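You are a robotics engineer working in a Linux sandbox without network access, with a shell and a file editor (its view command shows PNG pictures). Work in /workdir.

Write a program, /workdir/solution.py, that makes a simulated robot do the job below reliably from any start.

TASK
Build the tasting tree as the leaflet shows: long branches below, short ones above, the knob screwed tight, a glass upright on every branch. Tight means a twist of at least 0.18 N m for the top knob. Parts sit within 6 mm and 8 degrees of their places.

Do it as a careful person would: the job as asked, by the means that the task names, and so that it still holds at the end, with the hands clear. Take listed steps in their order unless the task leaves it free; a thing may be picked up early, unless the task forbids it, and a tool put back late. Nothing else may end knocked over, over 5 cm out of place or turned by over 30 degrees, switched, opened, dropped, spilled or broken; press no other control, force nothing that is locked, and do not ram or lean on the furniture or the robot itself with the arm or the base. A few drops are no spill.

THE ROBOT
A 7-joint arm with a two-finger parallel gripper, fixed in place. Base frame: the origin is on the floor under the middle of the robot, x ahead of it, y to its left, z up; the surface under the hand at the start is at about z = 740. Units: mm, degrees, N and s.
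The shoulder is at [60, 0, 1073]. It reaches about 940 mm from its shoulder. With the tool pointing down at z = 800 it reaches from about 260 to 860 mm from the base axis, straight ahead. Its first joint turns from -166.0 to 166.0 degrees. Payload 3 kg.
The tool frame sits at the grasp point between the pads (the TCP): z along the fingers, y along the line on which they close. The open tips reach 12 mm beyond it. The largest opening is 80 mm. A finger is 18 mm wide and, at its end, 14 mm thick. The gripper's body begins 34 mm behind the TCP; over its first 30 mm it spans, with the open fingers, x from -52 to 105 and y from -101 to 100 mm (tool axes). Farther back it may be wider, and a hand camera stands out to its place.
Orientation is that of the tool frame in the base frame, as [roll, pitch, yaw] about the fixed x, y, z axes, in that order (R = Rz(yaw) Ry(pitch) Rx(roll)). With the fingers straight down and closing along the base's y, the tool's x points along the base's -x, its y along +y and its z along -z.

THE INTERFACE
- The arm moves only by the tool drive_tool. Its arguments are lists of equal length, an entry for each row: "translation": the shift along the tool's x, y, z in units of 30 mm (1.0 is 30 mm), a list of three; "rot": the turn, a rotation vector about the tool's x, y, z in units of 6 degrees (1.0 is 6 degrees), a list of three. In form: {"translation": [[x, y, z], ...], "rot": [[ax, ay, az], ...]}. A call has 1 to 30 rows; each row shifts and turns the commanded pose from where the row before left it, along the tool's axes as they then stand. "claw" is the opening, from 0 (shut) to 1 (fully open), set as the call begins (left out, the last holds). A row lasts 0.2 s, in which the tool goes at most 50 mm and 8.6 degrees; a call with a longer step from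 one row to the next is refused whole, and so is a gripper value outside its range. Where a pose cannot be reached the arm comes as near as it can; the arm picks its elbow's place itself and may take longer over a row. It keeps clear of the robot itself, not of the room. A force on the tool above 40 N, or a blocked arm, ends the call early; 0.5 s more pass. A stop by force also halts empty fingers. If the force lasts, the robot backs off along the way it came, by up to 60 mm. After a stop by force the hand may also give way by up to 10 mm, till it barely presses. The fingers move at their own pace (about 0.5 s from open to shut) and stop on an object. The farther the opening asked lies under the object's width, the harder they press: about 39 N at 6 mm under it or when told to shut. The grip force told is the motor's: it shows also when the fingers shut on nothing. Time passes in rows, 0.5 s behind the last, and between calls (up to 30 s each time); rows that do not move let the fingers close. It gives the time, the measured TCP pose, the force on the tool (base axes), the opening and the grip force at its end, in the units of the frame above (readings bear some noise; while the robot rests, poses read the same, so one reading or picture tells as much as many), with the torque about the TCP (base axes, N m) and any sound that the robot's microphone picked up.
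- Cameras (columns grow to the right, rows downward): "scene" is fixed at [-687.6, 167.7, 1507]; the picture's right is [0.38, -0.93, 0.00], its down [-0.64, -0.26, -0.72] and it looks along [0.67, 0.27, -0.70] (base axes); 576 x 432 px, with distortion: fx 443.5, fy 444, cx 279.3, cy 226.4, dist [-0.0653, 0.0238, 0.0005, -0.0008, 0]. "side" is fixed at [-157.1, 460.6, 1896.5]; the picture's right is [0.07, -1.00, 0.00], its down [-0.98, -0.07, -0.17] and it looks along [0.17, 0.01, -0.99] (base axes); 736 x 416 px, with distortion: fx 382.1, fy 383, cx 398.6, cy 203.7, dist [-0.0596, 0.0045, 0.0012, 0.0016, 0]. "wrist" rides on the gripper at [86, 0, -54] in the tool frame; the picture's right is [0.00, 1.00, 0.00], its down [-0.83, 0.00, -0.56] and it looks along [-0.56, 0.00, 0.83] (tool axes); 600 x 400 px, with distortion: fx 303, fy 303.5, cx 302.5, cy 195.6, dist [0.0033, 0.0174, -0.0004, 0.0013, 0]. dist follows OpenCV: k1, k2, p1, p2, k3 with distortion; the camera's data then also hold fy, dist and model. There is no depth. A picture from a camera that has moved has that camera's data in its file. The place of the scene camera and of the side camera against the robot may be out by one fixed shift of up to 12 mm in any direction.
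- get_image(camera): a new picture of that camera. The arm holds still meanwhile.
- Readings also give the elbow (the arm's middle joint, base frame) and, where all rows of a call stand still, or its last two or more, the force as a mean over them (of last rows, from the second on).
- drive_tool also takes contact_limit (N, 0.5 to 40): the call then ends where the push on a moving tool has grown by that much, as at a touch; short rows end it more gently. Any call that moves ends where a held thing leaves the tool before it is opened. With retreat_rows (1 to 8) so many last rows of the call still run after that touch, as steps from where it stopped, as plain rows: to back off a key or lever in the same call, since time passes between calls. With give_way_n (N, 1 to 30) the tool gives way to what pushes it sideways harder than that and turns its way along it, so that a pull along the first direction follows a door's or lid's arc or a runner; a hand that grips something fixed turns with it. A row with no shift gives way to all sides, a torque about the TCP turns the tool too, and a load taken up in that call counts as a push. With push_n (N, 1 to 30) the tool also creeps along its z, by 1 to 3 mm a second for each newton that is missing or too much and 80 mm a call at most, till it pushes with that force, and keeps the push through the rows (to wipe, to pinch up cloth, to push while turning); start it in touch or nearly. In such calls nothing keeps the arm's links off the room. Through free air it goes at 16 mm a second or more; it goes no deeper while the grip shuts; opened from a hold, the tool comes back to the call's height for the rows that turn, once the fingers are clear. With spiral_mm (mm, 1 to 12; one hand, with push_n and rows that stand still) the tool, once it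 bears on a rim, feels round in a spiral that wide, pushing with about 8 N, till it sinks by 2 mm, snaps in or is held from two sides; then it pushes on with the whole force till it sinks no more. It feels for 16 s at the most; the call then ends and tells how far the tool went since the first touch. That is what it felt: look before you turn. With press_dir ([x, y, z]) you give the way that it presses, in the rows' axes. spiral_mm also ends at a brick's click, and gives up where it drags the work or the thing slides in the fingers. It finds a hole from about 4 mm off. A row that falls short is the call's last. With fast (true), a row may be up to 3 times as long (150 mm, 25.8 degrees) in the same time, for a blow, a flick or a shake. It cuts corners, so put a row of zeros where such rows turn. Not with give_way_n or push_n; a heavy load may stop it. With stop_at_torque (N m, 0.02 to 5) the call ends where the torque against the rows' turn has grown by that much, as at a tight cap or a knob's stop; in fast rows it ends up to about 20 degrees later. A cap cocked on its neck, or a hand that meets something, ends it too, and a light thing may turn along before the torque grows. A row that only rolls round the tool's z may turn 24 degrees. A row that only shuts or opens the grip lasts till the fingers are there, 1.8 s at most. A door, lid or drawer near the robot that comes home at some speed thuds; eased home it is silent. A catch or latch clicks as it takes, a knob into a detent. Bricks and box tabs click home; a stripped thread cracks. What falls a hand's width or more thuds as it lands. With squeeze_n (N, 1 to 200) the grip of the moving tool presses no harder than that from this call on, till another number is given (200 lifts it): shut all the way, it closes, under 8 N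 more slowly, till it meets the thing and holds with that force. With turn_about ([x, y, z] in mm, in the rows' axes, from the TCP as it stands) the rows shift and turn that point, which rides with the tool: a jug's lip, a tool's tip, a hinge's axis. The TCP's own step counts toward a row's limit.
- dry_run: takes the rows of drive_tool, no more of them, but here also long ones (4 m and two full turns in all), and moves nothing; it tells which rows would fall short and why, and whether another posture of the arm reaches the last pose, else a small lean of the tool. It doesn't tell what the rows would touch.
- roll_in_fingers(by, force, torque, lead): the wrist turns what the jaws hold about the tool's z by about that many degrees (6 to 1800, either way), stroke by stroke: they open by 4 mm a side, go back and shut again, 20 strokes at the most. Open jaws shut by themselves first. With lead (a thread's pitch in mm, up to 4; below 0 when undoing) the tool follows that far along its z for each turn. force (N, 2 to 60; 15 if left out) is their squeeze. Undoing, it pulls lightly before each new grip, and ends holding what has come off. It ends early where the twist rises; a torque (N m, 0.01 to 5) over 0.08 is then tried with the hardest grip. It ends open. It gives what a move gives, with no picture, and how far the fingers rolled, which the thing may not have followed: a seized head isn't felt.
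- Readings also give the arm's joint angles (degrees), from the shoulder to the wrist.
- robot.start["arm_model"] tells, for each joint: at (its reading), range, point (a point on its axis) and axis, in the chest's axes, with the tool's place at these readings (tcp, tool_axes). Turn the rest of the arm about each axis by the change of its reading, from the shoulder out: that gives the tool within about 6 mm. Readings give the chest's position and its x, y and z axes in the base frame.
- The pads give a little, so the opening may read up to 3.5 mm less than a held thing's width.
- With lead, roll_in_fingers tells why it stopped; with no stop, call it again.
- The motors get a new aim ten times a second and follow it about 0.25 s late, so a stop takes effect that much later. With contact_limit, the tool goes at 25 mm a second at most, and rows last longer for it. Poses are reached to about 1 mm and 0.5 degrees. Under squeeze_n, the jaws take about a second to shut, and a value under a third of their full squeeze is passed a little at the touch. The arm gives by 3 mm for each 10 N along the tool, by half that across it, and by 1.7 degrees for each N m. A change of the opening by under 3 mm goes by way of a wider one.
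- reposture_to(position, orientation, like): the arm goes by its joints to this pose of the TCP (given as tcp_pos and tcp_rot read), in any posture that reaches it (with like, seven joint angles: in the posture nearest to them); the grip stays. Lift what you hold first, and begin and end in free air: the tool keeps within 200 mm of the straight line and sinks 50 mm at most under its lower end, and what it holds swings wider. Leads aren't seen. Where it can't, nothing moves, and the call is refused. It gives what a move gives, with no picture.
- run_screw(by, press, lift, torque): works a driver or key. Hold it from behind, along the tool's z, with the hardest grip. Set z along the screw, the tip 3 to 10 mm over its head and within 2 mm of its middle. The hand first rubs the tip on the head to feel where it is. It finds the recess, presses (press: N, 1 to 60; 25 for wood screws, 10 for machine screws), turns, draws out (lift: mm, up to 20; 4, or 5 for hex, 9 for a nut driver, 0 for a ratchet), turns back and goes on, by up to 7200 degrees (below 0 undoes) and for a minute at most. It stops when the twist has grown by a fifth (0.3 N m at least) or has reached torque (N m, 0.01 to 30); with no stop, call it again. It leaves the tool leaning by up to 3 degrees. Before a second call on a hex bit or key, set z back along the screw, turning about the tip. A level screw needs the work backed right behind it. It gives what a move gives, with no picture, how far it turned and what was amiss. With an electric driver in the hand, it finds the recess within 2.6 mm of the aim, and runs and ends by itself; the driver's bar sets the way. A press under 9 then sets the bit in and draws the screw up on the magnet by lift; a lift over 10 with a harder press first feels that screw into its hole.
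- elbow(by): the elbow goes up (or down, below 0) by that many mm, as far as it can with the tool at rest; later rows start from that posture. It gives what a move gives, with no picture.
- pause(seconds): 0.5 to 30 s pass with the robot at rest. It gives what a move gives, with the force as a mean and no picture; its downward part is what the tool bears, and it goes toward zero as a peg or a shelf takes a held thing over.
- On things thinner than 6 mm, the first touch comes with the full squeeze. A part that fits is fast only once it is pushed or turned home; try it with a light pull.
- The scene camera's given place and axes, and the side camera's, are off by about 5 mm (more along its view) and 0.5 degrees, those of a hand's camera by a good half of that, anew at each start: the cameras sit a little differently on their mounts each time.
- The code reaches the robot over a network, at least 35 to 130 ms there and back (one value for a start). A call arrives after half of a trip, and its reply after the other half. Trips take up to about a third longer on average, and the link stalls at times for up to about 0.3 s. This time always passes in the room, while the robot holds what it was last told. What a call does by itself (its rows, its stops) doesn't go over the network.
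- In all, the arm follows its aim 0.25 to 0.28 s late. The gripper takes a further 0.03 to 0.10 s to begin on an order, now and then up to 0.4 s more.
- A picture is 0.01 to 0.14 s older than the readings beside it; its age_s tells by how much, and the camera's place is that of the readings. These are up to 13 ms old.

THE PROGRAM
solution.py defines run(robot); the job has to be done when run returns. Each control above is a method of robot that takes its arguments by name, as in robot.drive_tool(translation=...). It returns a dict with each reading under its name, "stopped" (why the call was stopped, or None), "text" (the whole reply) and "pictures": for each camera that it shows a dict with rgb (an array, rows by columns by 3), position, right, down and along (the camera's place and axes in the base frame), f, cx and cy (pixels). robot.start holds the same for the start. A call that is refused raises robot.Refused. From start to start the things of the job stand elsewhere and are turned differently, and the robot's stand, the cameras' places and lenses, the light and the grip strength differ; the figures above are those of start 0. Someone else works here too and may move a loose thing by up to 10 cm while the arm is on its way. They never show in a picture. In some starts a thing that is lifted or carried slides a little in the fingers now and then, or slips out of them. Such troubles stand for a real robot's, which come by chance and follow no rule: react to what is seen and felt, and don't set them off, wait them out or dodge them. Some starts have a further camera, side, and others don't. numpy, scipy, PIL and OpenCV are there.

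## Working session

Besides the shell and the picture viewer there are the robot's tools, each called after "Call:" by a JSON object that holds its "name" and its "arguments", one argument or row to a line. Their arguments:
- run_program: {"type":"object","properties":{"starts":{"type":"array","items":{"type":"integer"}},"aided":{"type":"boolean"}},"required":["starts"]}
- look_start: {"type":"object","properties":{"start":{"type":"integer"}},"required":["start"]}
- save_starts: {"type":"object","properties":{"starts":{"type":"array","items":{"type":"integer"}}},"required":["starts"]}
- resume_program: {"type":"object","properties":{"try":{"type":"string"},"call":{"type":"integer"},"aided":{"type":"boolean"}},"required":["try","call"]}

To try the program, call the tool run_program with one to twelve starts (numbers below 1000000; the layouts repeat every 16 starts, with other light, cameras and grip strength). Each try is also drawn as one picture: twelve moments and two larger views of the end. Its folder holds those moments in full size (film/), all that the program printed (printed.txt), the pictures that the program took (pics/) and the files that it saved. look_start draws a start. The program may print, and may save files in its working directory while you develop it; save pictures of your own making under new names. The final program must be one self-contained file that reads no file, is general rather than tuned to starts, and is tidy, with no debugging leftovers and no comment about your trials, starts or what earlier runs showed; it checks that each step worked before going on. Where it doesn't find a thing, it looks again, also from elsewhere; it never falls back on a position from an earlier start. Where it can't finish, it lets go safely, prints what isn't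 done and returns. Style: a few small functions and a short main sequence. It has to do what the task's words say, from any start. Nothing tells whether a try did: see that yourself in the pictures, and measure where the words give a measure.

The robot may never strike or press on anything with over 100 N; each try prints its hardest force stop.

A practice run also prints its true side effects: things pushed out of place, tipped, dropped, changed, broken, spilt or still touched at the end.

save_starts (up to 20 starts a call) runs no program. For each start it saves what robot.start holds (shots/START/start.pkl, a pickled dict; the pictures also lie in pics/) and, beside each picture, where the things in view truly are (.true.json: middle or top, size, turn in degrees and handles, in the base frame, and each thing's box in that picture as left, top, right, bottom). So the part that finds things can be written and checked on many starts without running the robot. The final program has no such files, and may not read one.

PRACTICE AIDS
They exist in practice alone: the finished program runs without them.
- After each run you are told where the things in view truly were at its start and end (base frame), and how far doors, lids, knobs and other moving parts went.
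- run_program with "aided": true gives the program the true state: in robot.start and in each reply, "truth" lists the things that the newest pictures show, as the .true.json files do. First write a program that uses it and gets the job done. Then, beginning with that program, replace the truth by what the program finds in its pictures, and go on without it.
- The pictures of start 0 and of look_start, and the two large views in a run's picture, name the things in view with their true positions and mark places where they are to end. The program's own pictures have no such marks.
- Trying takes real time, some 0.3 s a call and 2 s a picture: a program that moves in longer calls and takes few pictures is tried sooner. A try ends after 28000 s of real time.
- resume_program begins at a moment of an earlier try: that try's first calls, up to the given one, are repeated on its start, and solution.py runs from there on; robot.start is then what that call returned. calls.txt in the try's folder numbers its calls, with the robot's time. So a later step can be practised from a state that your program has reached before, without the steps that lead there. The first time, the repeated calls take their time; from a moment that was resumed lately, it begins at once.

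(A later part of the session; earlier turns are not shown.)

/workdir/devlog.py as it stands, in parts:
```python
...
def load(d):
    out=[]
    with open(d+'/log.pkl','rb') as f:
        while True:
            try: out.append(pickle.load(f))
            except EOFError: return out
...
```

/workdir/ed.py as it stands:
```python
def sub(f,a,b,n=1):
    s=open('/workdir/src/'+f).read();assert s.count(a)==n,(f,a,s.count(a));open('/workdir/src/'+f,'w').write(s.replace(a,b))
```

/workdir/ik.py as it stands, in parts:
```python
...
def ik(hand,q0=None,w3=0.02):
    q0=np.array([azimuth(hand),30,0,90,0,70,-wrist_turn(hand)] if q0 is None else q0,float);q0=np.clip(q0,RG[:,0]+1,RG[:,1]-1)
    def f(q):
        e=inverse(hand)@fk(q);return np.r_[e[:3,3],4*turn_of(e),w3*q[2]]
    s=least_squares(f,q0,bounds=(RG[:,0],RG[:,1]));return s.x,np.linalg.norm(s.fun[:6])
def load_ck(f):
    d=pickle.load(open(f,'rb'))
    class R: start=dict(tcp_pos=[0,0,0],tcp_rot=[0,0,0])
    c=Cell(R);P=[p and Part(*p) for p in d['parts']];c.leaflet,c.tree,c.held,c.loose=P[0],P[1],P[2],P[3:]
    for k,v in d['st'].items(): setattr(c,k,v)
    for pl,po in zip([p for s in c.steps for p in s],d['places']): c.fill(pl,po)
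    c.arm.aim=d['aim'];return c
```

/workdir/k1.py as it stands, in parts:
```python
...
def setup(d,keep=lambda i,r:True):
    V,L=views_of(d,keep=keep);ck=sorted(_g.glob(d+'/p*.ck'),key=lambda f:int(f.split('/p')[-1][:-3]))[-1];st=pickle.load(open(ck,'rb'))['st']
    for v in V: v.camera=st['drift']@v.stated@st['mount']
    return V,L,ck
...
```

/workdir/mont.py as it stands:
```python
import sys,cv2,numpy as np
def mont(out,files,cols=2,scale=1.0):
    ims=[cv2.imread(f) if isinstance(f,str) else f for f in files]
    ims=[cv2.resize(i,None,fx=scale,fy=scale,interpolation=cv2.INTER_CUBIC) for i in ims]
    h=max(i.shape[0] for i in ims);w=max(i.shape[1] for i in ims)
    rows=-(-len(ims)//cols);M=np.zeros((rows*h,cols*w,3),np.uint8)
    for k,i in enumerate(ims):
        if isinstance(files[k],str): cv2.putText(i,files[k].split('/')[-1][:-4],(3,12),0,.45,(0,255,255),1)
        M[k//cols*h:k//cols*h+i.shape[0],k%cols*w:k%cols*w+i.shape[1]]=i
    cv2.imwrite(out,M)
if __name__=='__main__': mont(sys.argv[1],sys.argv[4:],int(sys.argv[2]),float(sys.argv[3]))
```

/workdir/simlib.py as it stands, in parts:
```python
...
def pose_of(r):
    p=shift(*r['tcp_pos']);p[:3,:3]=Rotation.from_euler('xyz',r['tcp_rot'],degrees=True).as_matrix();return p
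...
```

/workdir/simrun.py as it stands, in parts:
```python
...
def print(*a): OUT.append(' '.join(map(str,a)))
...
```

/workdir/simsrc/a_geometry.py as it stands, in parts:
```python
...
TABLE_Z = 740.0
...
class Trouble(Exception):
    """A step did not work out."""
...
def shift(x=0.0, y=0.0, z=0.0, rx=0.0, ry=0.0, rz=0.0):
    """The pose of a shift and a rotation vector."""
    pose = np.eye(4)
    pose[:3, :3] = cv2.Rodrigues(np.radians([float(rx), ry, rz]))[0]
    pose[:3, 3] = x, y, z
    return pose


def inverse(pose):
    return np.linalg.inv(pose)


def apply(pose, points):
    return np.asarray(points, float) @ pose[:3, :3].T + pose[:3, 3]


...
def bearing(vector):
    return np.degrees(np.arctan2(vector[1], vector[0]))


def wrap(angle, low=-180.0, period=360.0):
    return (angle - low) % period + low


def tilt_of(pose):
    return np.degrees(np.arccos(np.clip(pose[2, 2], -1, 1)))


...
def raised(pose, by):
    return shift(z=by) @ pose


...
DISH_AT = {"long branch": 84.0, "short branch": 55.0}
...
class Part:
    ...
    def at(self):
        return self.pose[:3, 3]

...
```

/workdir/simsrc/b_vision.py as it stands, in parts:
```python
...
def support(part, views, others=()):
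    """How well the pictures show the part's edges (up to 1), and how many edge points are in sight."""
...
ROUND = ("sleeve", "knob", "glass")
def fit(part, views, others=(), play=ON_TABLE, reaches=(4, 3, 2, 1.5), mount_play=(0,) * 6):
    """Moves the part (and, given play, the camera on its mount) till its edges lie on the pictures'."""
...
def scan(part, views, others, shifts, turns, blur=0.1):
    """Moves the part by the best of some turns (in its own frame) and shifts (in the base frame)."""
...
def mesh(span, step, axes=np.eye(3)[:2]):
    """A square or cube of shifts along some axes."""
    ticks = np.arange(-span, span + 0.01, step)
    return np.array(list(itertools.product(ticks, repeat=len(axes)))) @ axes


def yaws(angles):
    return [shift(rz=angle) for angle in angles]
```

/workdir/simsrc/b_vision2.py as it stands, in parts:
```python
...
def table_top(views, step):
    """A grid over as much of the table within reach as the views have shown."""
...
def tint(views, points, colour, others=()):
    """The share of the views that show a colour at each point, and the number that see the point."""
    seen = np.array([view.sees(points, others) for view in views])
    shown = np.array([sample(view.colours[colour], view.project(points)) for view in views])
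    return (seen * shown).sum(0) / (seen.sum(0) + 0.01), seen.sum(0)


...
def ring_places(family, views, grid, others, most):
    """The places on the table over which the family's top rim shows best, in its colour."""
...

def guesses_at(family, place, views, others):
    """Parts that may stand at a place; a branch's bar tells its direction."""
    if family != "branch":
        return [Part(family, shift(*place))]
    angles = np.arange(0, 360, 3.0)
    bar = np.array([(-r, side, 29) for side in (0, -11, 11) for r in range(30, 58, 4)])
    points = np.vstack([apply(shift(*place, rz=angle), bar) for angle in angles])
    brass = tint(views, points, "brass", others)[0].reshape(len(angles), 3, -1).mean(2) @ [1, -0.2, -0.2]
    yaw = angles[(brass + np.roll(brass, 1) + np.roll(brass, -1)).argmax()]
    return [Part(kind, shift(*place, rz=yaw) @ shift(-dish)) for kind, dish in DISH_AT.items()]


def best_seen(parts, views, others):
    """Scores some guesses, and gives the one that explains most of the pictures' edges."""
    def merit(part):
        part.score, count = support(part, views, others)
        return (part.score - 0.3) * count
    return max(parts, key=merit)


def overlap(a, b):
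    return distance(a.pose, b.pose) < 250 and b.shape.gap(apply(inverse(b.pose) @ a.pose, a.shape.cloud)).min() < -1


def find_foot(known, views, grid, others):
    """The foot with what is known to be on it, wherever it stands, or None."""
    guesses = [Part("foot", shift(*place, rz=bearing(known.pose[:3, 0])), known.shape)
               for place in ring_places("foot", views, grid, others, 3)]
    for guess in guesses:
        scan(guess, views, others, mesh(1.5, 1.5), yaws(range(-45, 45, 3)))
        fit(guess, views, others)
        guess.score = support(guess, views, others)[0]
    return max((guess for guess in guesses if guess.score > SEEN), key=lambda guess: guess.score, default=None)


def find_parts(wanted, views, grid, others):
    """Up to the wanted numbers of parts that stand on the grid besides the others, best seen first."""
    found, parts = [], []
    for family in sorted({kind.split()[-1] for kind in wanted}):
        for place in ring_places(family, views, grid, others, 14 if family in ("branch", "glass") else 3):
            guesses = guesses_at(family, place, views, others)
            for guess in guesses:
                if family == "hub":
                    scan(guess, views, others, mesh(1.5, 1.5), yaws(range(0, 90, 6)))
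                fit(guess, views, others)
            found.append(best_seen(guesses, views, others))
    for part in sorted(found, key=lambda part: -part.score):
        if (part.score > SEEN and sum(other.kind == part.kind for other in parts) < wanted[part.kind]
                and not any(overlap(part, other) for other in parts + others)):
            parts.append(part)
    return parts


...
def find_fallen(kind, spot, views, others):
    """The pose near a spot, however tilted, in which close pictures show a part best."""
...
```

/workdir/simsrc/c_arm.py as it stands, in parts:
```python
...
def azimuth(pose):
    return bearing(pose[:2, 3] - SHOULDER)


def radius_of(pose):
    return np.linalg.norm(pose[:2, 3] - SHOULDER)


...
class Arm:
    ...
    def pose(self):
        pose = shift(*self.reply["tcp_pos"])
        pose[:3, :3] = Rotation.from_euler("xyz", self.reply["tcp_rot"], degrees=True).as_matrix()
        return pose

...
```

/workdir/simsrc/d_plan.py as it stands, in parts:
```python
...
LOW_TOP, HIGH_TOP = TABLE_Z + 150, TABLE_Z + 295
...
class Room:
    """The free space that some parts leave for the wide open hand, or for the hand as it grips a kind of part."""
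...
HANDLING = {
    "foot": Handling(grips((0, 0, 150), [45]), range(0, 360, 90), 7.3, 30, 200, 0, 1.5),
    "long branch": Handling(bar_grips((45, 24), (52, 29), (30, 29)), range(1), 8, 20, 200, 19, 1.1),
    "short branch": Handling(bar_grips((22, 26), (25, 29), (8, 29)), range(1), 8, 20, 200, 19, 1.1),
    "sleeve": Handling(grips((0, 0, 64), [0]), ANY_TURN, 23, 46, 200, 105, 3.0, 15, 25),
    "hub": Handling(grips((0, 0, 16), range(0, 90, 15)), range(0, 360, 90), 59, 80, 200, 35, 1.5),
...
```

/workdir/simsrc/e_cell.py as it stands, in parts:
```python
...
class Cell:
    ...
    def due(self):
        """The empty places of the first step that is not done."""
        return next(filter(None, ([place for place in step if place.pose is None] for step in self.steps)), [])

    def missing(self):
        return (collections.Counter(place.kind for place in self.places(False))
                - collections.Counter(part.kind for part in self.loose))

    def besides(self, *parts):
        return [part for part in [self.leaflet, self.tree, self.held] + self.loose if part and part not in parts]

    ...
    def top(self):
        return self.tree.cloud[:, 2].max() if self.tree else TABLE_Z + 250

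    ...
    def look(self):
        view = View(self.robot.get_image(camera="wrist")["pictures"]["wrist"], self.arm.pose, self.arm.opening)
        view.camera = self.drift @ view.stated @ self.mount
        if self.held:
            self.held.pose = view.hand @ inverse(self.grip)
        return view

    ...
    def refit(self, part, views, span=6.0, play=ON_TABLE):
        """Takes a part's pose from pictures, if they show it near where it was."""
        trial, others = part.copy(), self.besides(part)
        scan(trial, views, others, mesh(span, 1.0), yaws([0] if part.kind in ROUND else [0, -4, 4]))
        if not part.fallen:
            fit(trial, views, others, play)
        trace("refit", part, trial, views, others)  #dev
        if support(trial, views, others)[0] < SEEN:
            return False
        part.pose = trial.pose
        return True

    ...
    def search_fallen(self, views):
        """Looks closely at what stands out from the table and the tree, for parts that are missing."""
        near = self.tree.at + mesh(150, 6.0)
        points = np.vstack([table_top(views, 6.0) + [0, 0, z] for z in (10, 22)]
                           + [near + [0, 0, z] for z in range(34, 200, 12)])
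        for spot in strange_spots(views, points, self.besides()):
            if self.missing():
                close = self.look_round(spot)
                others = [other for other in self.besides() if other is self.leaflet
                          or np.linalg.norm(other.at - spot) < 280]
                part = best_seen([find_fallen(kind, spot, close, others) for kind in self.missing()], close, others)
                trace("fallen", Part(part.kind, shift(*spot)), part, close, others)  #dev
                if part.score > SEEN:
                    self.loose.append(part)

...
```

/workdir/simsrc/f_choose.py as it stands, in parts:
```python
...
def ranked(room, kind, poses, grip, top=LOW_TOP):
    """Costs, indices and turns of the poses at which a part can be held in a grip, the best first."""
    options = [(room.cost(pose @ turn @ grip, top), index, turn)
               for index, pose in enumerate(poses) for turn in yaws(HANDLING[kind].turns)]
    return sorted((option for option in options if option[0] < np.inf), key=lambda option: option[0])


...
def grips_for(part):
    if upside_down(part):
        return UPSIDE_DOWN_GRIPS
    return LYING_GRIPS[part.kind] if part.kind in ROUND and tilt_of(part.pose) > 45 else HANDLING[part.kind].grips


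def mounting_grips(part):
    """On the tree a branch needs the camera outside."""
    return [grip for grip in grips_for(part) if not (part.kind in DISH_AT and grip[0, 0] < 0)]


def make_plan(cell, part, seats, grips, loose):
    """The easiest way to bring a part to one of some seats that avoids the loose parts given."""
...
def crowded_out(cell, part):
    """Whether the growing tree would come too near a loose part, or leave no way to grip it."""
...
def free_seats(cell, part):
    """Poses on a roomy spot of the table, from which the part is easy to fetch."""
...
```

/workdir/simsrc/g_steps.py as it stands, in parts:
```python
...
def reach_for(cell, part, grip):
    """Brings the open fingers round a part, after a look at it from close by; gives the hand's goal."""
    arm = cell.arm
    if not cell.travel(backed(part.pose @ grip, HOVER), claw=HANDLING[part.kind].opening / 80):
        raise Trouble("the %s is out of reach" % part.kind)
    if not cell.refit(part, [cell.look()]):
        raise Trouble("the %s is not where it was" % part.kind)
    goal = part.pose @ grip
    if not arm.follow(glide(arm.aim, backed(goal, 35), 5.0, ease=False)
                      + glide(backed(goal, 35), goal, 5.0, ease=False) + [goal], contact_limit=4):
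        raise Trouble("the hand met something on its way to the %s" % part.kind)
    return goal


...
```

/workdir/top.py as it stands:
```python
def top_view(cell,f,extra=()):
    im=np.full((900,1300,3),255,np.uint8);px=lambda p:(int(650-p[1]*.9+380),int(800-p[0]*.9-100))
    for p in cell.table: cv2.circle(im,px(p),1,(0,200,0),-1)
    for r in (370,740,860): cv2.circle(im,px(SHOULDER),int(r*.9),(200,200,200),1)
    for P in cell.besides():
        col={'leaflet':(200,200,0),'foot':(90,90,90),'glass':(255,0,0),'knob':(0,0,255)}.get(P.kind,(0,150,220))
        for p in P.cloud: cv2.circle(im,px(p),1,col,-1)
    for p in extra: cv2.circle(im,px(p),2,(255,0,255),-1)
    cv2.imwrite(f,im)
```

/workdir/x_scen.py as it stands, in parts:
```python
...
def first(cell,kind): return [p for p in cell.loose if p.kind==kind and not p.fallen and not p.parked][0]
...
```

View /workdir/v/a.png

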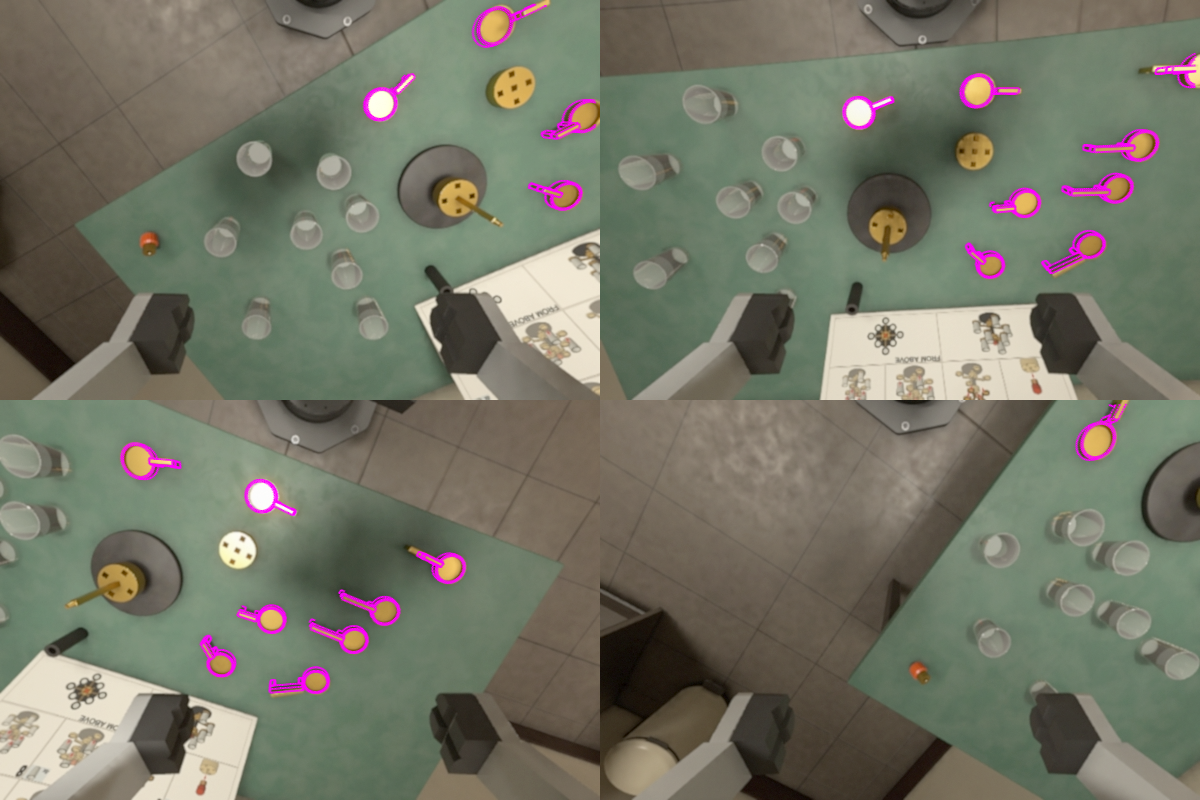

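```bash
cd /workdir; cat > s2.py <<'E'
exec(open('/workdir/k1.py').read().split("if __name__")[0])
import sys,time
exec(open('ik.py').read())
def sweeps(d):
    L=devlog.load(d);S=[[]];last=None
    for i,(n,k,r) in enumerate(L):
        if isinstance(r,dict) and 'tcp_pos' in r: last=r
        if n=='get_image':
            if last['tcp_pos'][2]>1150 and abs(180-tilt_of(pose_of(last))-17)<2: S[-1].append(i)
            elif S[-1]: S.append([])
    return [s for s in S if s]
def spun(part,angles):
    m=shift(DISH_AT[part.kind]);return [m@y@inverse(m) for y in yaws(angles)]
for d in sys.argv[1:]:
    S=sweeps(d)[:3]
    for s in S:
        V,L,ck=setup(d,lambda i,r:i in s);del L;c=load_ck(d+'/p0.ck')
        grid=table_top(V,3.);grid[:,2]=c.tree.at[2];others=[c.leaflet];out=[];t=time.time()
        for place in ring_places('branch',V,grid,others,14):
            R=[]
            for mode in (0,1):
                G=guesses_at('branch',place,V,others)
                for g in G:
                    if mode: scan(g,V,others,mesh(1.5,1.5),spun(g,range(-14,15,2)))
                    fit(g,V,others,reaches=(2,1.5,1.5) if mode else (4,3,2,1.5))
                p=best_seen(G,V,others);m=[(g.score-.3)*support(g,V,others)[1] for g in G];R.append((p,(m[0]-m[1])/max(m)))
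            if max(R[0][0].score,R[1][0].score)>.4:
                dy=wrap(bearing(R[0][0].pose[:3,0])-bearing(R[1][0].pose[:3,0]))
                out.append('%s%s %.2f>%.2f %+.2f>%+.2f %s'%(R[0][0].kind[0],R[1][0].kind[0],R[0][0].score,R[1][0].score,R[0][1],R[1][1],'YAW%.0f'%dy if abs(dy)>2.5 else ''))
        print(d[5:],s[0],' | '.join(out),flush=True)
E
ls -d runs/02[5-9]* runs/031*; (python s2.py runs/031* runs/029* > v/s2a.txt &  python s2.py runs/028* runs/027* runs/026* > v/s2b.txt; wait); cat v/s2a.txt v/s2b.txt
```

```text
runs/025_start20
runs/026_start4
runs/027_start21
runs/027_start23
runs/027_start25
runs/027_start36
runs/028_start21
runs/028_start26
runs/028_start29
runs/028_start36
runs/029_start101
runs/029_start17
runs/029_start230
runs/029_start35
runs/031_start101
runs/031_start17
runs/031_start230
runs/031_start35
031_start101 4 ss 0.72>0.73 -0.12>-0.12  | ss 0.75>0.75 -0.18>-0.18  | ll 0.76>0.76 +0.19>+0.19  | ss 0.70>0.71 -0.22>-0.20  | ll 0.68>0.68 +0.43>+0.43  | ss 0.49>0.58 -0.27>-0.22 YAW14 | ll 0.70>0.70 +0.27>+0.27  | ll 0.69>0.69 +0.26>+0.23 
031_start101 20 ss 0.76>0.76 -0.18>-0.18  | ss 0.73>0.73 -0.12>-0.12  | ss 0.70>0.70 -0.23>-0.21  | ll 0.75>0.75 +0.20>+0.20  | ll 0.68>0.68 +0.42>+0.42  | ll 0.70>0.70 +0.27>+0.25  | ss 0.53>0.59 -0.36>-0.28 YAW12 | ll 0.70>0.70 +0.24>+0.23 
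031_start101 67 ss 0.75>0.75 -0.19>-0.19  | ss 0.72>0.72 -0.12>-0.12  | ss 0.71>0.71 -0.22>-0.22  | ll 0.74>0.74 +0.20>+0.20  | ss 0.50>0.56 -0.40>-0.29 YAW12 | ll 0.68>0.68 +0.40>+0.41  | ll 0.70>0.70 +0.27>+0.27  | ll 0.70>0.70 +0.24>+0.23 
031_start17 5 ll 0.69>0.73 +0.18>+0.18  | ss 0.74>0.74 -0.19>-0.19  | ll 0.73>0.73 +0.39>+0.34  | ll 0.73>0.74 +0.18>+0.16  | ss 0.74>0.74 -0.26>-0.25  | ss 0.73>0.73 -0.22>-0.22  | ss 0.66>0.65 -0.32>-0.31  | ll 0.70>0.70 +0.20>+0.20 
031_start17 38 ll 0.75>0.75 +0.39>+0.39  | ll 0.68>0.73 +0.18>+0.18  | ss 0.74>0.75 -0.21>-0.21  | ss 0.74>0.74 -0.25>-0.25  | ll 0.71>0.73 +0.18>+0.17  | ss 0.74>0.73 -0.23>-0.23  | ss 0.64>0.64 -0.31>-0.31  | ll 0.71>0.71 +0.19>+0.18 
031_start230 4 ss 0.70>0.70 -0.29>-0.29  | ss 0.67>0.67 -0.27>-0.24  | ss 0.76>0.76 -0.31>-0.31  | ss 0.62>0.62 -0.43>-0.38  | ll 0.72>0.72 +0.19>+0.14  | ll 0.72>0.72 +0.24>+0.24  | ll 0.71>0.71 +0.26>+0.26  | ll 0.74>0.74 +0.19>+0.20 
031_start230 75 ss 0.70>0.70 -0.28>-0.27  | ss 0.65>0.66 -0.28>-0.24  | ll 0.72>0.72 +0.21>+0.20  | ss 0.61>0.61 -0.42>-0.37  | ll 0.72>0.72 +0.25>+0.23  | ll 0.71>0.71 +0.27>+0.27  | ll 0.73>0.73 +0.19>+0.19  | ss 0.57>0.58 -0.14>-0.15 
031_start35 5 ss 0.73>0.78 -0.16>-0.16  | ss 0.75>0.75 -0.19>-0.19  | ll 0.58>0.66 +0.33>+0.46 YAW-8 | ss 0.65>0.67 -0.26>-0.25  | ss 0.62>0.62 -0.31>-0.30  | ll 0.71>0.71 +0.18>+0.18  | ll 0.70>0.71 +0.26>+0.25  | ll 0.56>0.69 +0.03>+0.21 YAW5
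031_start35 46 ss 0.73>0.78 -0.16>-0.16  | ss 0.74>0.73 -0.19>-0.18  | ll 0.58>0.65 +0.33>+0.44 YAW-9 | ss 0.67>0.67 -0.26>-0.23  | ss 0.61>0.61 -0.27>-0.27  | ll 0.71>0.71 +0.19>+0.20  | ll 0.68>0.69 +0.25>+0.25  | ll 0.68>0.69 +0.17>+0.20 
031_start35 124 ss 0.75>0.75 -0.13>-0.13  | ss 0.72>0.78 -0.14>-0.17  | ll 0.57>0.65 +0.29>+0.43 YAW-8 | ss 0.67>0.67 -0.24>-0.24  | ss 0.61>0.62 -0.30>-0.30  | ll 0.70>0.71 +0.18>+0.19  | ll 0.71>0.71 +0.27>+0.25  | sl 0.66>0.68 -0.19>+0.15 
029_start101 4 ss 0.72>0.73 -0.10>-0.11  | ss 0.75>0.75 -0.19>-0.19  | ss 0.70>0.70 -0.22>-0.19  | ll 0.72>0.72 +0.21>+0.21  | ss 0.57>0.62 -0.21>-0.22 YAW13 | ll 0.59>0.68 +0.36>+0.43 YAW-3 | ll 0.70>0.71 +0.26>+0.25  | ll 0.69>0.69 +0.27>+0.30 
029_start101 36 ss 0.73>0.73 -0.11>-0.11  | ss 0.75>0.75 -0.19>-0.19  | ss 0.71>0.71 -0.22>-0.21  | ll 0.74>0.74 +0.20>+0.20  | ss 0.54>0.62 -0.20>-0.21 YAW13 | ll 0.67>0.67 +0.53>+0.43  | ll 0.70>0.70 +0.27>+0.24  | ll 0.69>0.69 +0.29>+0.24 
029_start101 278 ss 0.71>0.72 -0.11>-0.11  | ss 0.73>0.76 -0.20>-0.24  | ss 0.70>0.70 -0.23>-0.22  | ss 0.37>0.42 -1.16>-0.52 YAW12
029_start17 5 ll 0.69>0.74 +0.18>+0.18  | ss 0.75>0.75 -0.19>-0.19  | ll 0.74>0.74 +0.40>+0.37  | ss 0.74>0.74 -0.24>-0.24  | ss 0.73>0.73 -0.22>-0.22  | ll 0.69>0.70 +0.17>+0.16  | ss 0.66>0.65 -0.32>-0.31  | ll 0.72>0.72 +0.20>+0.20 
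029_start17 39 ll 0.70>0.74 +0.19>+0.18  | ss 0.75>0.75 -0.27>-0.27  | ll 0.74>0.74 +0.39>+0.36  | ss 0.73>0.73 -0.21>-0.21  | ll 0.73>0.73 +0.19>+0.16  | ss 0.74>0.74 -0.20>-0.20  | ss 0.64>0.64 -0.32>-0.31  | ll 0.72>0.72 +0.20>+0.20 
029_start17 115 ss 0.71>0.71 -0.22>-0.19  | ss 0.71>0.74 -0.14>-0.14  | ll 0.69>0.73 +0.18>+0.17  | ll 0.73>0.74 +0.39>+0.30  | ll 0.68>0.70 +0.17>+0.21  | ss 0.73>0.73 -0.22>-0.23  | ss 0.66>0.65 -0.32>-0.32 
029_start230 4 ss 0.70>0.70 -0.28>-0.27  | ss 0.67>0.66 -0.27>-0.26  | ss 0.77>0.77 -0.33>-0.32  | ss 0.62>0.63 -0.41>-0.40  | ll 0.72>0.72 +0.20>+0.21  | ll 0.72>0.72 +0.25>+0.25  | ll 0.71>0.71 +0.27>+0.27  | ll 0.73>0.74 +0.24>+0.20 
029_start230 27 ss 0.70>0.70 -0.27>-0.27  | ss 0.67>0.67 -0.27>-0.25  | ss 0.77>0.77 -0.32>-0.32  | ll 0.73>0.73 +0.19>+0.19  | ss 0.62>0.62 -0.38>-0.36  | ll 0.72>0.72 +0.25>+0.22  | ll 0.71>0.71 +0.27>+0.27  | ll 0.74>0.74 +0.20>+0.20 
029_start230 49 ss 0.71>0.71 -0.28>-0.28  | ss 0.67>0.67 -0.28>-0.21  | ss 0.77>0.77 -0.33>-0.33  | ss 0.64>0.64 -0.40>-0.41  | ll 0.72>0.72 +0.21>+0.21  | ll 0.71>0.71 +0.26>+0.26  | ll 0.73>0.73 +0.25>+0.24  | ll 0.73>0.73 +0.20>+0.21 
029_start35 5 ss 0.77>0.77 -0.17>-0.16  | ss 0.75>0.75 -0.18>-0.18  | ll 0.62>0.66 +0.51>+0.47  | ss 0.66>0.67 -0.24>-0.24  | ss 0.60>0.61 -0.31>-0.30  | ll 0.71>0.72 +0.21>+0.22  | ll 0.70>0.70 +0.25>+0.24  | ll 0.69>0.68 +0.19>+0.17 
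029_start35 21 ss 0.75>0.77 -0.17>-0.17  | ss 0.75>0.75 -0.18>-0.18  | ll 0.54>0.62 +0.45>+0.45 YAW-7 | ss 0.66>0.66 -0.23>-0.23  | ss 0.61>0.61 -0.30>-0.29  | ll 0.71>0.71 +0.21>+0.20  | ll 0.70>0.70 +0.26>+0.25  | ll 0.69>0.69 +0.18>+0.17 
028_start21 4 ss 0.73>0.73 -0.14>-0.14  | ss 0.75>0.75 -0.19>-0.19  | ll 0.74>0.74 +0.20>+0.20  | ss 0.71>0.71 -0.23>-0.22  | ss 0.61>0.62 -0.42>-0.33  | ll 0.65>0.64 +0.50>+0.49  | ll 0.71>0.71 +0.30>+0.30  | ll 0.72>0.72 +0.26>+0.25 
028_start21 33 ss 0.75>0.75 -0.18>-0.18  | ss 0.70>0.70 -0.13>-0.13  | ll 0.75>0.75 +0.21>+0.21  | ss 0.70>0.72 -0.24>-0.24 YAW-4 | ss 0.62>0.62 -0.41>-0.32  | ll 0.60>0.65 +0.37>+0.47 YAW-5 | ll 0.71>0.71 +0.29>+0.29  | ll 0.70>0.70 +0.25>+0.28 
028_start21 182 ss 0.71>0.71 -0.12>-0.13  | ss 0.78>0.78 -0.19>-0.19  | ss 0.70>0.71 -0.24>-0.22  | ss 0.56>0.57 -0.49>-0.34 
028_start26 3 ss 0.71>0.71 -0.23>-0.23  | ss 0.70>0.71 -0.18>-0.19  | ss 0.68>0.73 -0.13>-0.14  | ss 0.70>0.72 -0.31>-0.26  | ll 0.71>0.71 +0.46>+0.46  | ll 0.72>0.72 +0.44>+0.43  | ll 0.66>0.66 +0.21>+0.19  | ll 0.63>0.63 +0.31>+0.31 
028_start26 67 ss 0.74>0.74 -0.18>-0.18  | ss 0.69>0.69 -0.20>-0.19  | ss 0.72>0.72 -0.14>-0.14  | ll 0.71>0.71 +0.49>+0.48  | ll 0.67>0.67 +0.36>+0.35  | ss 0.71>0.71 -0.25>-0.26  | ll 0.72>0.72 +0.45>+0.45  | ll 0.66>0.67 +0.22>+0.21 
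028_start26 92 ss 0.69>0.69 -0.19>-0.18  | ss 0.74>0.74 -0.18>-0.18  | ss 0.68>0.69 -0.25>-0.24  | ss 0.68>0.67 -0.18>-0.17  | ll 0.72>0.72 +0.45>+0.44  | ll 0.62>0.62 +0.29>+0.27  | ll 0.62>0.63 +0.55>+0.56  | ll 0.66>0.66 +0.23>+0.21 
028_start29 4 ss 0.74>0.74 -0.22>-0.22  | ss 0.66>0.66 -0.33>-0.33  | ss 0.71>0.71 -0.30>-0.30  | ll 0.67>0.67 +0.49>+0.48  | ll 0.73>0.73 +0.23>+0.23  | ll 0.73>0.73 +0.23>+0.22  | ss 0.65>0.65 -0.26>-0.26  | ll 0.68>0.68 +0.44>+0.43 
028_start29 81 ss 0.72>0.72 -0.23>-0.23  | ss 0.69>0.69 -0.25>-0.25  | ss 0.71>0.71 -0.30>-0.30  | ll 0.75>0.75 +0.23>+0.22  | ss 0.65>0.65 -0.26>-0.26  | ll 0.67>0.67 +0.36>+0.37 
028_start29 225 ss 0.75>0.75 -0.21>-0.21  | ss 0.72>0.72 -0.30>-0.30  | ss 0.64>0.64 -0.32>-0.32  | ss 0.65>0.65 -0.27>-0.27 
028_start36 3 ss 0.72>0.74 -0.16>-0.19  | ll 0.69>0.74 +0.19>+0.18  | ll 0.75>0.76 +0.19>+0.17  | ss 0.73>0.73 -0.28>-0.28  | ss 0.63>0.63 -0.39>-0.38  | ll 0.72>0.72 +0.21>+0.20  | ss 0.68>0.68 -0.21>-0.21  | ll 0.65>0.65 +0.42>+0.37 
028_start36 382 
028_start36 403 
027_start21 4 ss 0.75>0.75 -0.18>-0.18  | ss 0.72>0.72 -0.13>-0.13  | ll 0.74>0.74 +0.21>+0.21  | ss 0.71>0.71 -0.23>-0.23  | ss 0.61>0.62 -0.34>-0.30  | ll 0.67>0.67 +0.52>+0.51  | ll 0.70>0.69 +0.28>+0.27  | ll 0.72>0.72 +0.27>+0.27 
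027_start23 3 ll 0.76>0.77 +0.12>+0.12  | ss 0.72>0.73 -0.24>-0.23  | ss 0.72>0.71 -0.20>-0.20  | ss 0.74>0.74 -0.21>-0.21  | ll 0.70>0.74 +0.18>+0.23 YAW-3 | ll 0.69>0.69 +0.34>+0.34  | ll 0.65>0.64 +0.51>+0.51  | ss 0.78>0.77 -0.22>-0.23 
027_start23 143 ss 0.73>0.74 -0.23>-0.25 YAW3 | ss 0.71>0.72 -0.20>-0.21  | ss 0.71>0.72 -0.21>-0.21  | ss 0.79>0.80 -0.20>-0.20 
027_start25 4 ss 0.63>0.67 -0.16>-0.16 YAW5 | ll 0.71>0.75 +0.17>+0.21  | ss 0.76>0.78 -0.02>-0.01  | ll 0.73>0.73 +0.23>+0.25  | ss 0.71>0.71 -0.24>-0.22  | ll 0.75>0.75 +0.20>+0.20  | ll 0.80>0.81 +0.13>+0.12  | ss 0.67>0.64 -0.21>-0.21 
027_start25 306 ss 0.63>0.65 -0.13>-0.16 YAW4
027_start36 3 ss 0.73>0.75 -0.16>-0.18  | ll 0.74>0.74 +0.17>+0.17  | ll 0.74>0.75 +0.19>+0.19  | ss 0.73>0.73 -0.25>-0.24  | ss 0.64>0.64 -0.38>-0.38  | ll 0.73>0.73 +0.21>+0.19  | ss 0.68>0.68 -0.22>-0.21  | ll 0.63>0.65 +0.37>+0.40 
027_start36 44 ss 0.74>0.75 -0.16>-0.18  | ll 0.72>0.72 +0.19>+0.19  | ll 0.74>0.76 +0.19>+0.19  | ss 0.73>0.73 -0.26>-0.26  | ss 0.63>0.63 -0.38>-0.37  | ss 0.67>0.67 -0.22>-0.22  | ll 0.61>0.62 +0.44>+0.42 
027_start36 84 ss 0.74>0.74 -0.17>-0.18  | ll 0.72>0.72 +0.20>+0.20  | ss 0.73>0.73 -0.27>-0.27  | ss 0.63>0.63 -0.38>-0.37  | ss 0.68>0.67 -0.22>-0.22  | ll 0.62>0.62 +0.43>+0.42 Traceback (most recent call last):
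  File "/workdir/s2.py", line 15, in <module>
    S=sweeps(d)[:3]
      ~~~~~~^^^
  File "/workdir/s2.py", line 5, in sweeps
    L=devlog.load(d);S=[[]];last=None
  File "/workdir/devlog.py", line 15, in load
    with open(d+'/log.pkl','rb') as f:
         ~~~~^^^^^^^^^^^^^^^^^^^
FileNotFoundError: [Errno 2] No such file or directory: 'runs/026_start4/log.pkl'
```

```bash
cd /workdir; python - <<'E'
from ed import sub
sub('b_vision.py','''def yaws(angles):
    return [shift(rz=angle) for angle in angles]''','''def yaws(angles, about=0.0):
    """Turns about the upright through a point of the x axis."""
    return [shift(about) @ shift(rz=angle) @ shift(-about) for angle in angles]''')
s=open('src/b_vision2.py').read()
a=s.index('def guesses_at');b=s.index('def overlap')
s=s[:a]+'''def guesses_at(family, place, views, others):
    """The parts of a family that may stand at a place, fitted to the pictures."""
    guesses = [Part(family, shift(*place))] if family != "branch" else []
    if family == "branch":
        angles = np.arange(0, 360, 3.0)
        bar = np.array([(-r, side, 29) for side in (0, -11, 11) for r in range(30, 58, 4)])
        points = np.vstack([apply(shift(*place, rz=angle), bar) for angle in angles])
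        brass = tint(views, points, "brass", others)[0].reshape(len(angles), 3, -1).mean(2) @ [1, -0.2, -0.2]
        yaw = angles[(brass + np.roll(brass, 1) + np.roll(brass, -1)).argmax()]
        guesses = [Part(kind, shift(*place, rz=yaw) @ shift(-dish)) for kind, dish in DISH_AT.items()]
    for guess in guesses:
        if guess.kind in DISH_AT:
            scan(guess, views, others, mesh(1.5, 1.5), yaws(range(-16, 17, 2), DISH_AT[guess.kind]))
        elif family == "hub":
            scan(guess, views, others, mesh(1.5, 1.5), yaws(range(0, 90, 6)))
        fit(guess, views, others, reaches=(2, 1.5, 1.5) if guess.kind in DISH_AT else (4, 3, 2, 1.5))
    return guesses


def merits_of(guesses, views, others):
    """Scores some guesses, and tells how much of the pictures' edges each explains."""
    merits = []
    for guess in guesses:
        guess.score, count = support(guess, views, others)
        merits.append(max((guess.score - 0.3) * count, 1))
    return np.array(merits)


def best_seen(guesses, views, others):
    return guesses[merits_of(guesses, views, others).argmax()]


def is_other_length(part, views, others):
    """Whether the pictures show a branch to be of the other kind."""
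    twins = [Part(kind, part.pose @ shift(DISH_AT[part.kind] - dish)) for kind, dish in DISH_AT.items()]
    merits = dict(zip(DISH_AT, merits_of(twins, views, others)))
    print("  kinds", part.kind, merits.values())  #dev
    return merits[part.kind] < 0.9 * max(merits.values())


'''+s[b:]
open('src/b_vision2.py','w').write(s)
sub('b_vision2.py','''            for guess in guesses:
                if family == "hub":
                    scan(guess, views, others, mesh(1.5, 1.5), yaws(range(0, 90, 6)))
                fit(guess, views, others)
            found.append(best_seen(guesses, views, others))
    for part in sorted(found, key=lambda part: -part.score):
''','''            merits = merits_of(guesses, views, others)
            found += zip(merits / merits.mean(), guesses)
    for _, part in sorted(found, key=lambda pair: -pair[0] - pair[1].score / 5):
''')
sub('b_vision2.py','besides the others, best seen first.','besides the others, the surest first.')
sub('e_cell.py','''        scan(trial, views, others, mesh(span, 1.0), yaws([0] if part.kind in ROUND else [0, -4, 4]))
''','''        angles = [0] if part.kind in ROUND else range(-12, 13, 3) if part.kind in DISH_AT and span > 4 else [0, -4, 4]
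        scan(trial, views, others, mesh(span, 1.0), yaws(angles, DISH_AT.get(part.kind, 0) * (span > 4)))
''')
sub('e_cell.py','''                part = best_seen([find_fallen(kind, spot, close, others) for kind in self.missing()], close, others)
''','''                kinds = set(self.missing()) | (set(DISH_AT) if set(DISH_AT) & set(self.missing()) else set())
                part = best_seen([find_fallen(kind, spot, close, others) for kind in sorted(kinds)], close, others)
''')
sub('g_steps.py','''    if not cell.refit(part, [cell.look()]):
        raise Trouble("the %s is not where it was" % part.kind)
''','''    views = [cell.look()]
    if not cell.refit(part, views) or part.kind in DISH_AT and is_other_length(part, views, cell.besides(part)):
        raise Trouble("the %s is not where it was" % part.kind)
''')
E
cat > d1.py <<'E'
import sys;a=sys.argv[1:];sys.argv=['x'];__name__='x'
exec(open('/workdir/sim.py').read());exec(open('/workdir/top.py').read());exec(open('/workdir/ik.py').read())
P_=builtins.print
for d in a:
    c=load_ck(d);c.arm.can_pass=lambda g:True;c.unwind=lambda *a:None
    for part in c.loose:
        if tilt_of(part.pose)>45:
            part.fallen=True;seats=free_seats(c,part);others=[p for p in c.loose if p is not part]
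            P_(d,part.kind,part.at,round(azimuth(part.pose)),round(radius_of(part.pose)),'axis',wrap(bearing(part.pose[:3,2])-azimuth(part.pose)),'seat',seats[0][:3,3])
            for loose in (others,[]):
              room=Room([c.leaflet,c.tree]+loose,part.kind)
              for g in grips_for(part):
                P_('  picks',[round(o[0]) for o in ranked(room,part.kind,[part.pose],g)],'puts',[round(o[0]) for o in ranked(room,part.kind,seats,g,HIGH_TOP)],'palm z',apply(seats[0]@g,room.corners)[:,2].min()-TABLE_Z,apply(seats[0]@g,room.tips)[:,2].min()-TABLE_Z)
    top_view(c,'v/top_'+d.split('/')[1]+'.png')
E
python d1.py runs/031_start230/p0.ck runs/031_start101/p0.ck runs/031_start35/p0.ck; python t1.py 5/0 | cut -c1-100; python mont.py v/a.png 2 0.8 v/top_031_start230.png v/top_031_start101.png v/top_031_start35.png v/top5_0.png
```

```text
runs/031_start230/p0.ck sleeve [428.7  361.04 751.69] 44 516 axis 12.326481148691414 seat [500.  440.  740.2]
  picks [] puts [] palm z 16.42409076306592 37.096732031702004
  picks [] puts [] palm z 9.175555792076011 38.240477334146135
  picks [4] puts [1, 1, 3, 3, 3, 9, 11, 21] palm z 16.42409076306592 37.096732031702004
  picks [4] puts [7, 9, 9, 11, 16, 18, 29, 34] palm z 9.175555792076011 38.240477334146135
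runs/031_start101/p0.ck knob [-47.59 489.52 754.71] 102 501 axis 108.08826795977461 seat [-40.   480.   740.02]
  picks [4] puts [] palm z -8.75293950551702 11.919701763119065
  picks [3] puts [] palm z -16.001474476506928 13.063447065563196
  picks [3] puts [] palm z -8.75293950551702 11.919701763119065
  picks [3] puts [] palm z -16.001474476506928 13.063447065563196
runs/031_start35/p0.ck knob [622.68 451.   754.14] 39 721 axis -68.7129425814898 seat [640.   440.   740.34]
  picks [4] puts [] palm z -8.435391112501975 12.23725015613411
  picks [2] puts [] palm z -15.683926083491883 13.38099545857824
  picks [4] puts [] palm z -8.435391112501975 12.23725015613411
  picks [2] puts [] palm z -15.683926083491883 13.38099545857824
5 0  FAIL found no long branch that can be brought to the tree 3 foot r 643 parks 4 [] t 239 cpu 28 
```

View /workdir/v/a.png

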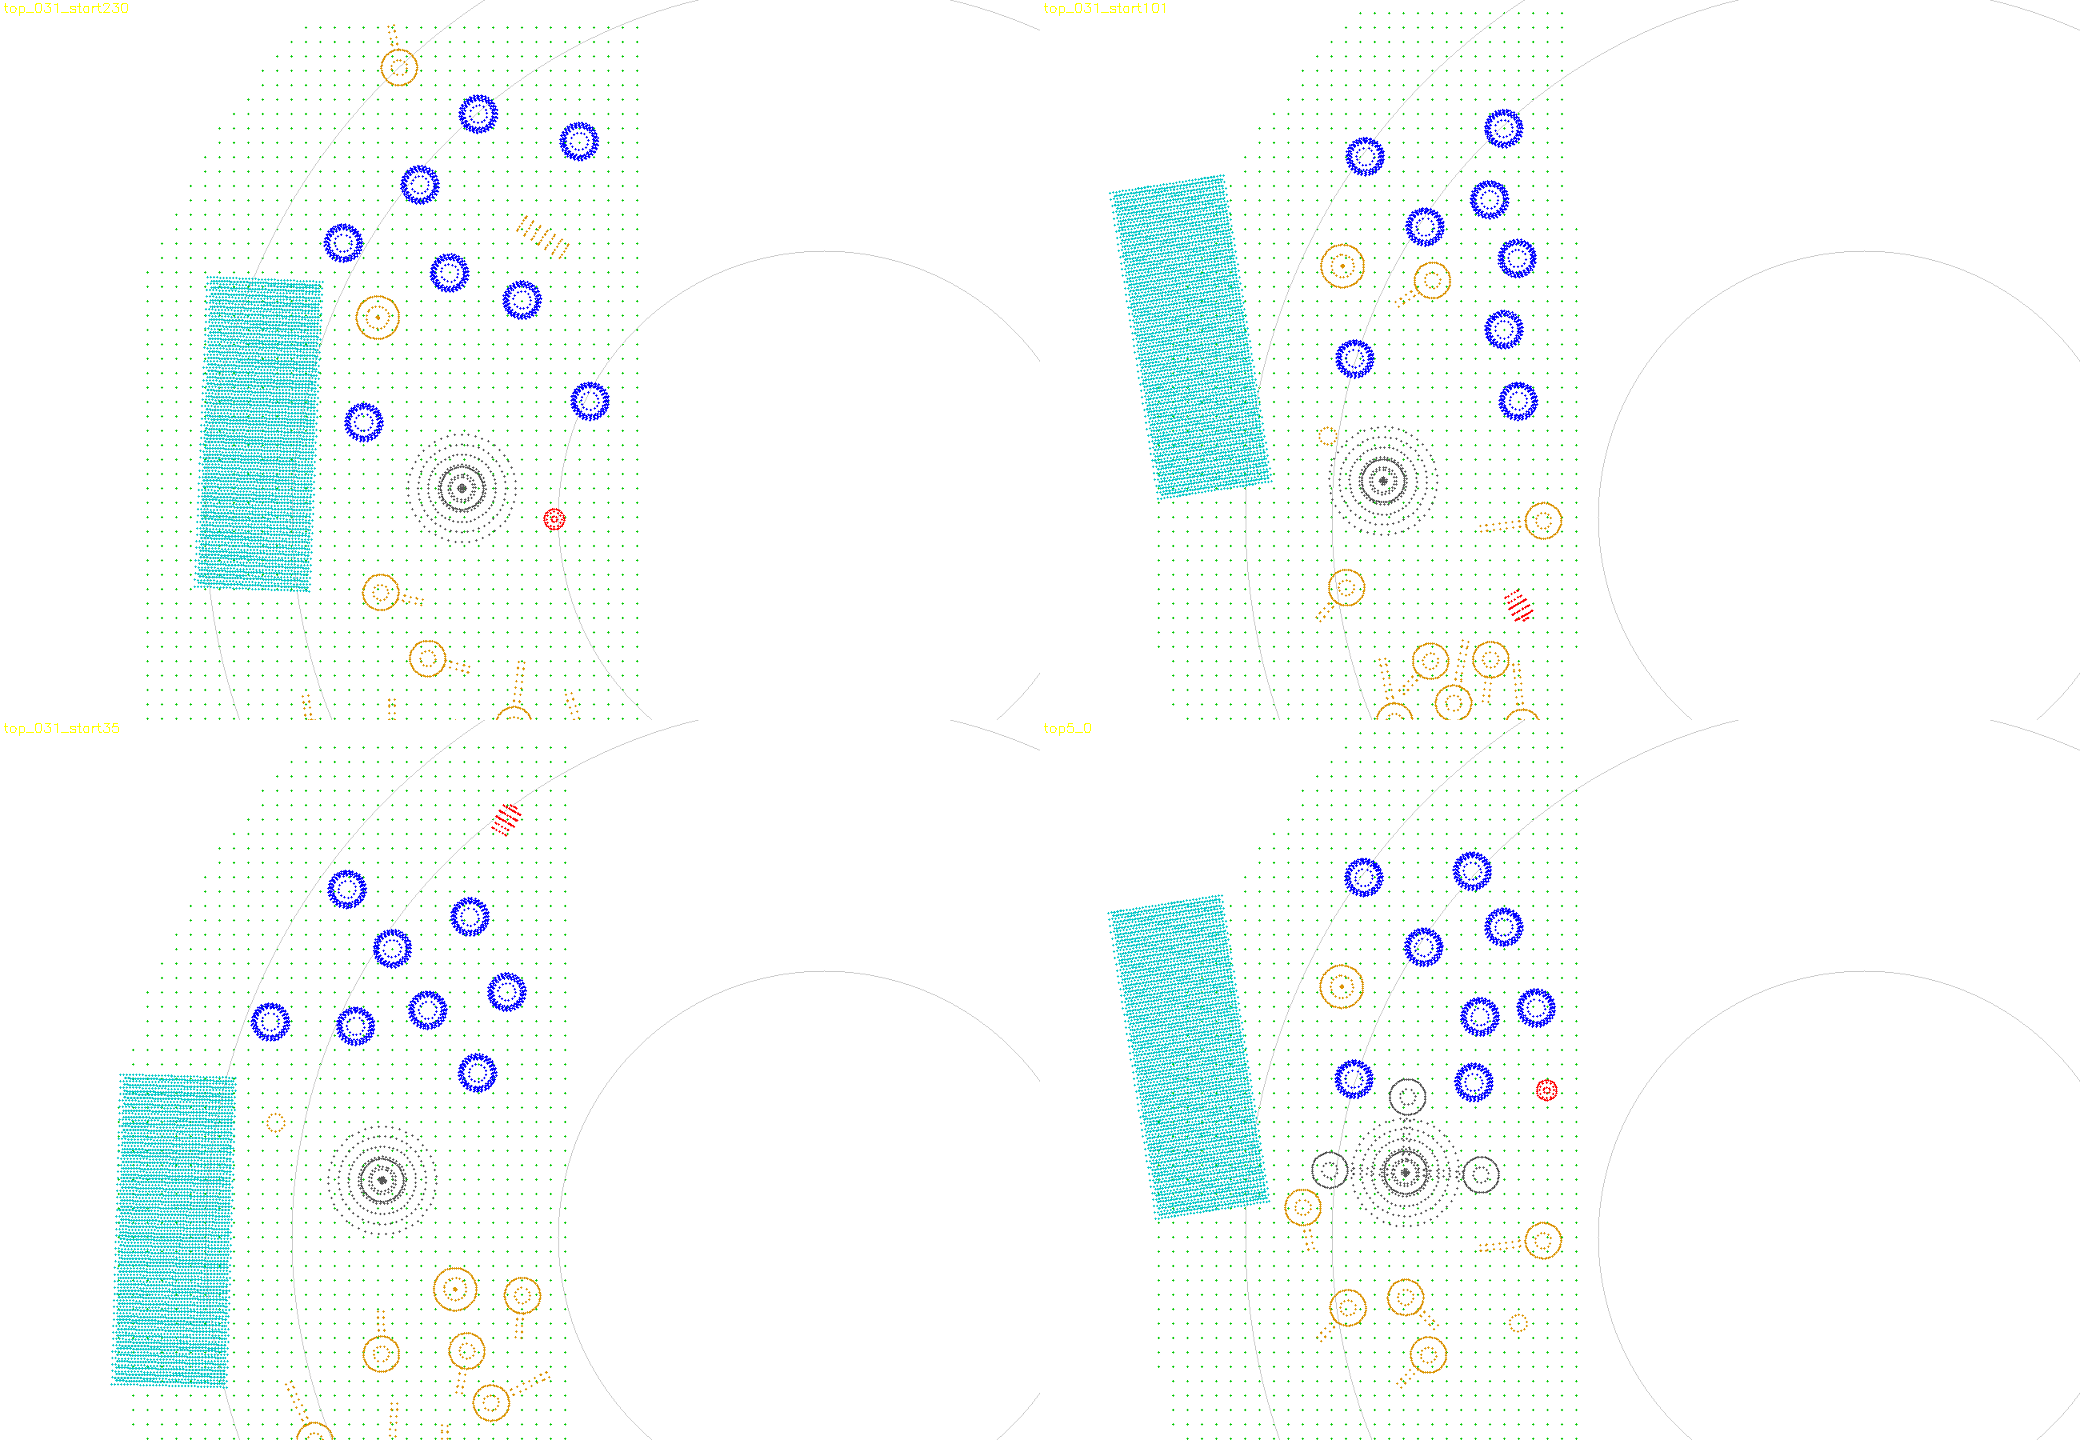

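```bash
cd /workdir; cat > d2.py <<'E'
import sys;a=sys.argv[1:];sys.argv=['x'];__name__='x'
exec(open('/workdir/sim.py').read());exec(open('/workdir/top.py').read());exec(open('/workdir/ik.py').read())
P_=builtins.print
for d in a:
    c=load_ck(d);c.arm.can_pass=lambda g:True;c.unwind=lambda *a:None
    pl=c.due();kind=pl[0].kind;seats=[raised(c.tree.pose@p.seat,HANDLING[kind].stop) for p in pl]
    P_(d,kind,'foot',c.tree.at,[(round(azimuth(s)),round(radius_of(s)),round(wrap(bearing(s[:3,0])-azimuth(s)))) for s in seats],[(p.kind,crowded_out(c,p)) for p in c.loose if crowded_out(c,p)])
    for part in c.loose:
        if part.kind==kind:
            others=[p for p in c.loose if p is not part]
            for loose in (others,[]):
              room=Room([c.leaflet,c.tree]+loose,part.kind)
              P_(part.at,'picks',[min([round(o[0]) for o in ranked(room,part.kind,[part.pose],g)],default='-') for g in mounting_grips(part)],'\n   puts',[min([round(o[0]) for o in ranked(room,part.kind,seats,g,HIGH_TOP)],default='-') for g in mounting_grips(part)])
            P_('plan',make_plan(c,part,seats,mounting_grips(part),others) is not None)
E
python d2.py v/end5_0.ck; python t1.py 4/5 5/5 | cut -c1-150;  python d2.py v/end4_5.ck v/end5_5.ck; python mont.py v/a.png 2 0.7 v/top4_5.png v/top5_5.png
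```

```text
v/end5_0.ck long branch foot [149.25 636.88 740.  ] [(84, 641, 94)] []
[ 44.39 528.9  740.  ] picks ['-', '-', '-', '-', '-', '-', '-', '-', '-', '-', '-', '-', '-', '-', '-', '-', '-', '-', '-', '-', '-', '-', '-', '-', '-', '-', '-', '-', '-', '-', '-', '-', '-'] 
   puts [13, 3, '-', 3, '-', 3, '-', 3, '-', 9, '-', 4, 4, '-', 4, '-', 4, '-', 4, '-', 6, '-', '-', '-', '-', 11, '-', 10, '-', 8, '-', 6, '-']
[ 44.39 528.9  740.  ] picks ['-', '-', '-', '-', '-', '-', '-', '-', '-', '-', '-', '-', 28, '-', 16, '-', '-', '-', '-', '-', '-', '-', '-', '-', '-', '-', '-', '-', '-', '-', '-', '-', '-'] 
   puts [13, 3, '-', 3, '-', 3, '-', 3, '-', 3, '-', 4, 4, '-', 4, '-', 4, '-', 4, '-', 4, '-', '-', '-', '-', 11, '-', 10, '-', 8, '-', 6, '-']
plan False
4 5 moved foot by 41 FAIL found no glass that can be brought to the tree 18 foot r 543 parks 0 [] t 613 cpu 52 {'hand': (6.0, 9, ['release']), 'crook'
5 5 moved foot by 54 FAIL found no short branch that can be brought to the tree 10 foot r 614 parks 3 [] t 437 cpu 32 {'hand': (6.0, 9, ['release']), 
v/end4_5.ck glass foot [233.06 514.87 740.  ] [(75, 473, 157)] []
[555.44 737.74 740.  ] picks ['-', '-', '-', '-', '-', '-', '-', '-', '-', '-', '-'] 
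   puts [0, 0, 0, 0, 0, 1, 2, 4, 6, 7, 10]
[555.44 737.74 740.  ] picks ['-', '-', '-', '-', '-', '-', '-', '-', '-', '-', '-'] 
   puts [0, 0, 0, 0, 0, 1, 2, 4, 6, 7, 10]
plan False
v/end5_5.ck short branch foot [101.1  612.55 740.  ] [(87, 631, 36)] []
[185.96 496.73 740.  ] picks ['-', '-', '-', '-', '-', '-', '-', '-', '-', '-', '-', '-', '-', '-', '-', '-', '-', '-', '-', '-', '-', '-', '-', '-', '-', '-', '-', '-', '-', '-', '-', '-', '-'] 
   puts [41, 40, '-', '-', '-', '-', '-', '-', '-', '-', '-', 27, 28, '-', 33, '-', 33, '-', '-', '-', '-', '-', '-', '-', '-', '-', '-', '-', '-', '-', '-', '-', '-']
[185.96 496.73 740.  ] picks ['-', '-', '-', '-', '-', '-', '-', '-', '-', '-', '-', '-', '-', '-', '-', '-', '-', '-', '-', '-', '-', '-', '-', '-', '-', '-', '-', '-', '-', '-', '-', '-', '-'] 
   puts [41, 40, '-', '-', '-', '-', '-', '-', '-', '-', '-', 27, 28, '-', 33, '-', 33, '-', '-', '-', '-', '-', '-', '-', '-', '-', '-', '-', '-', '-', '-', '-', '-']
plan False
```

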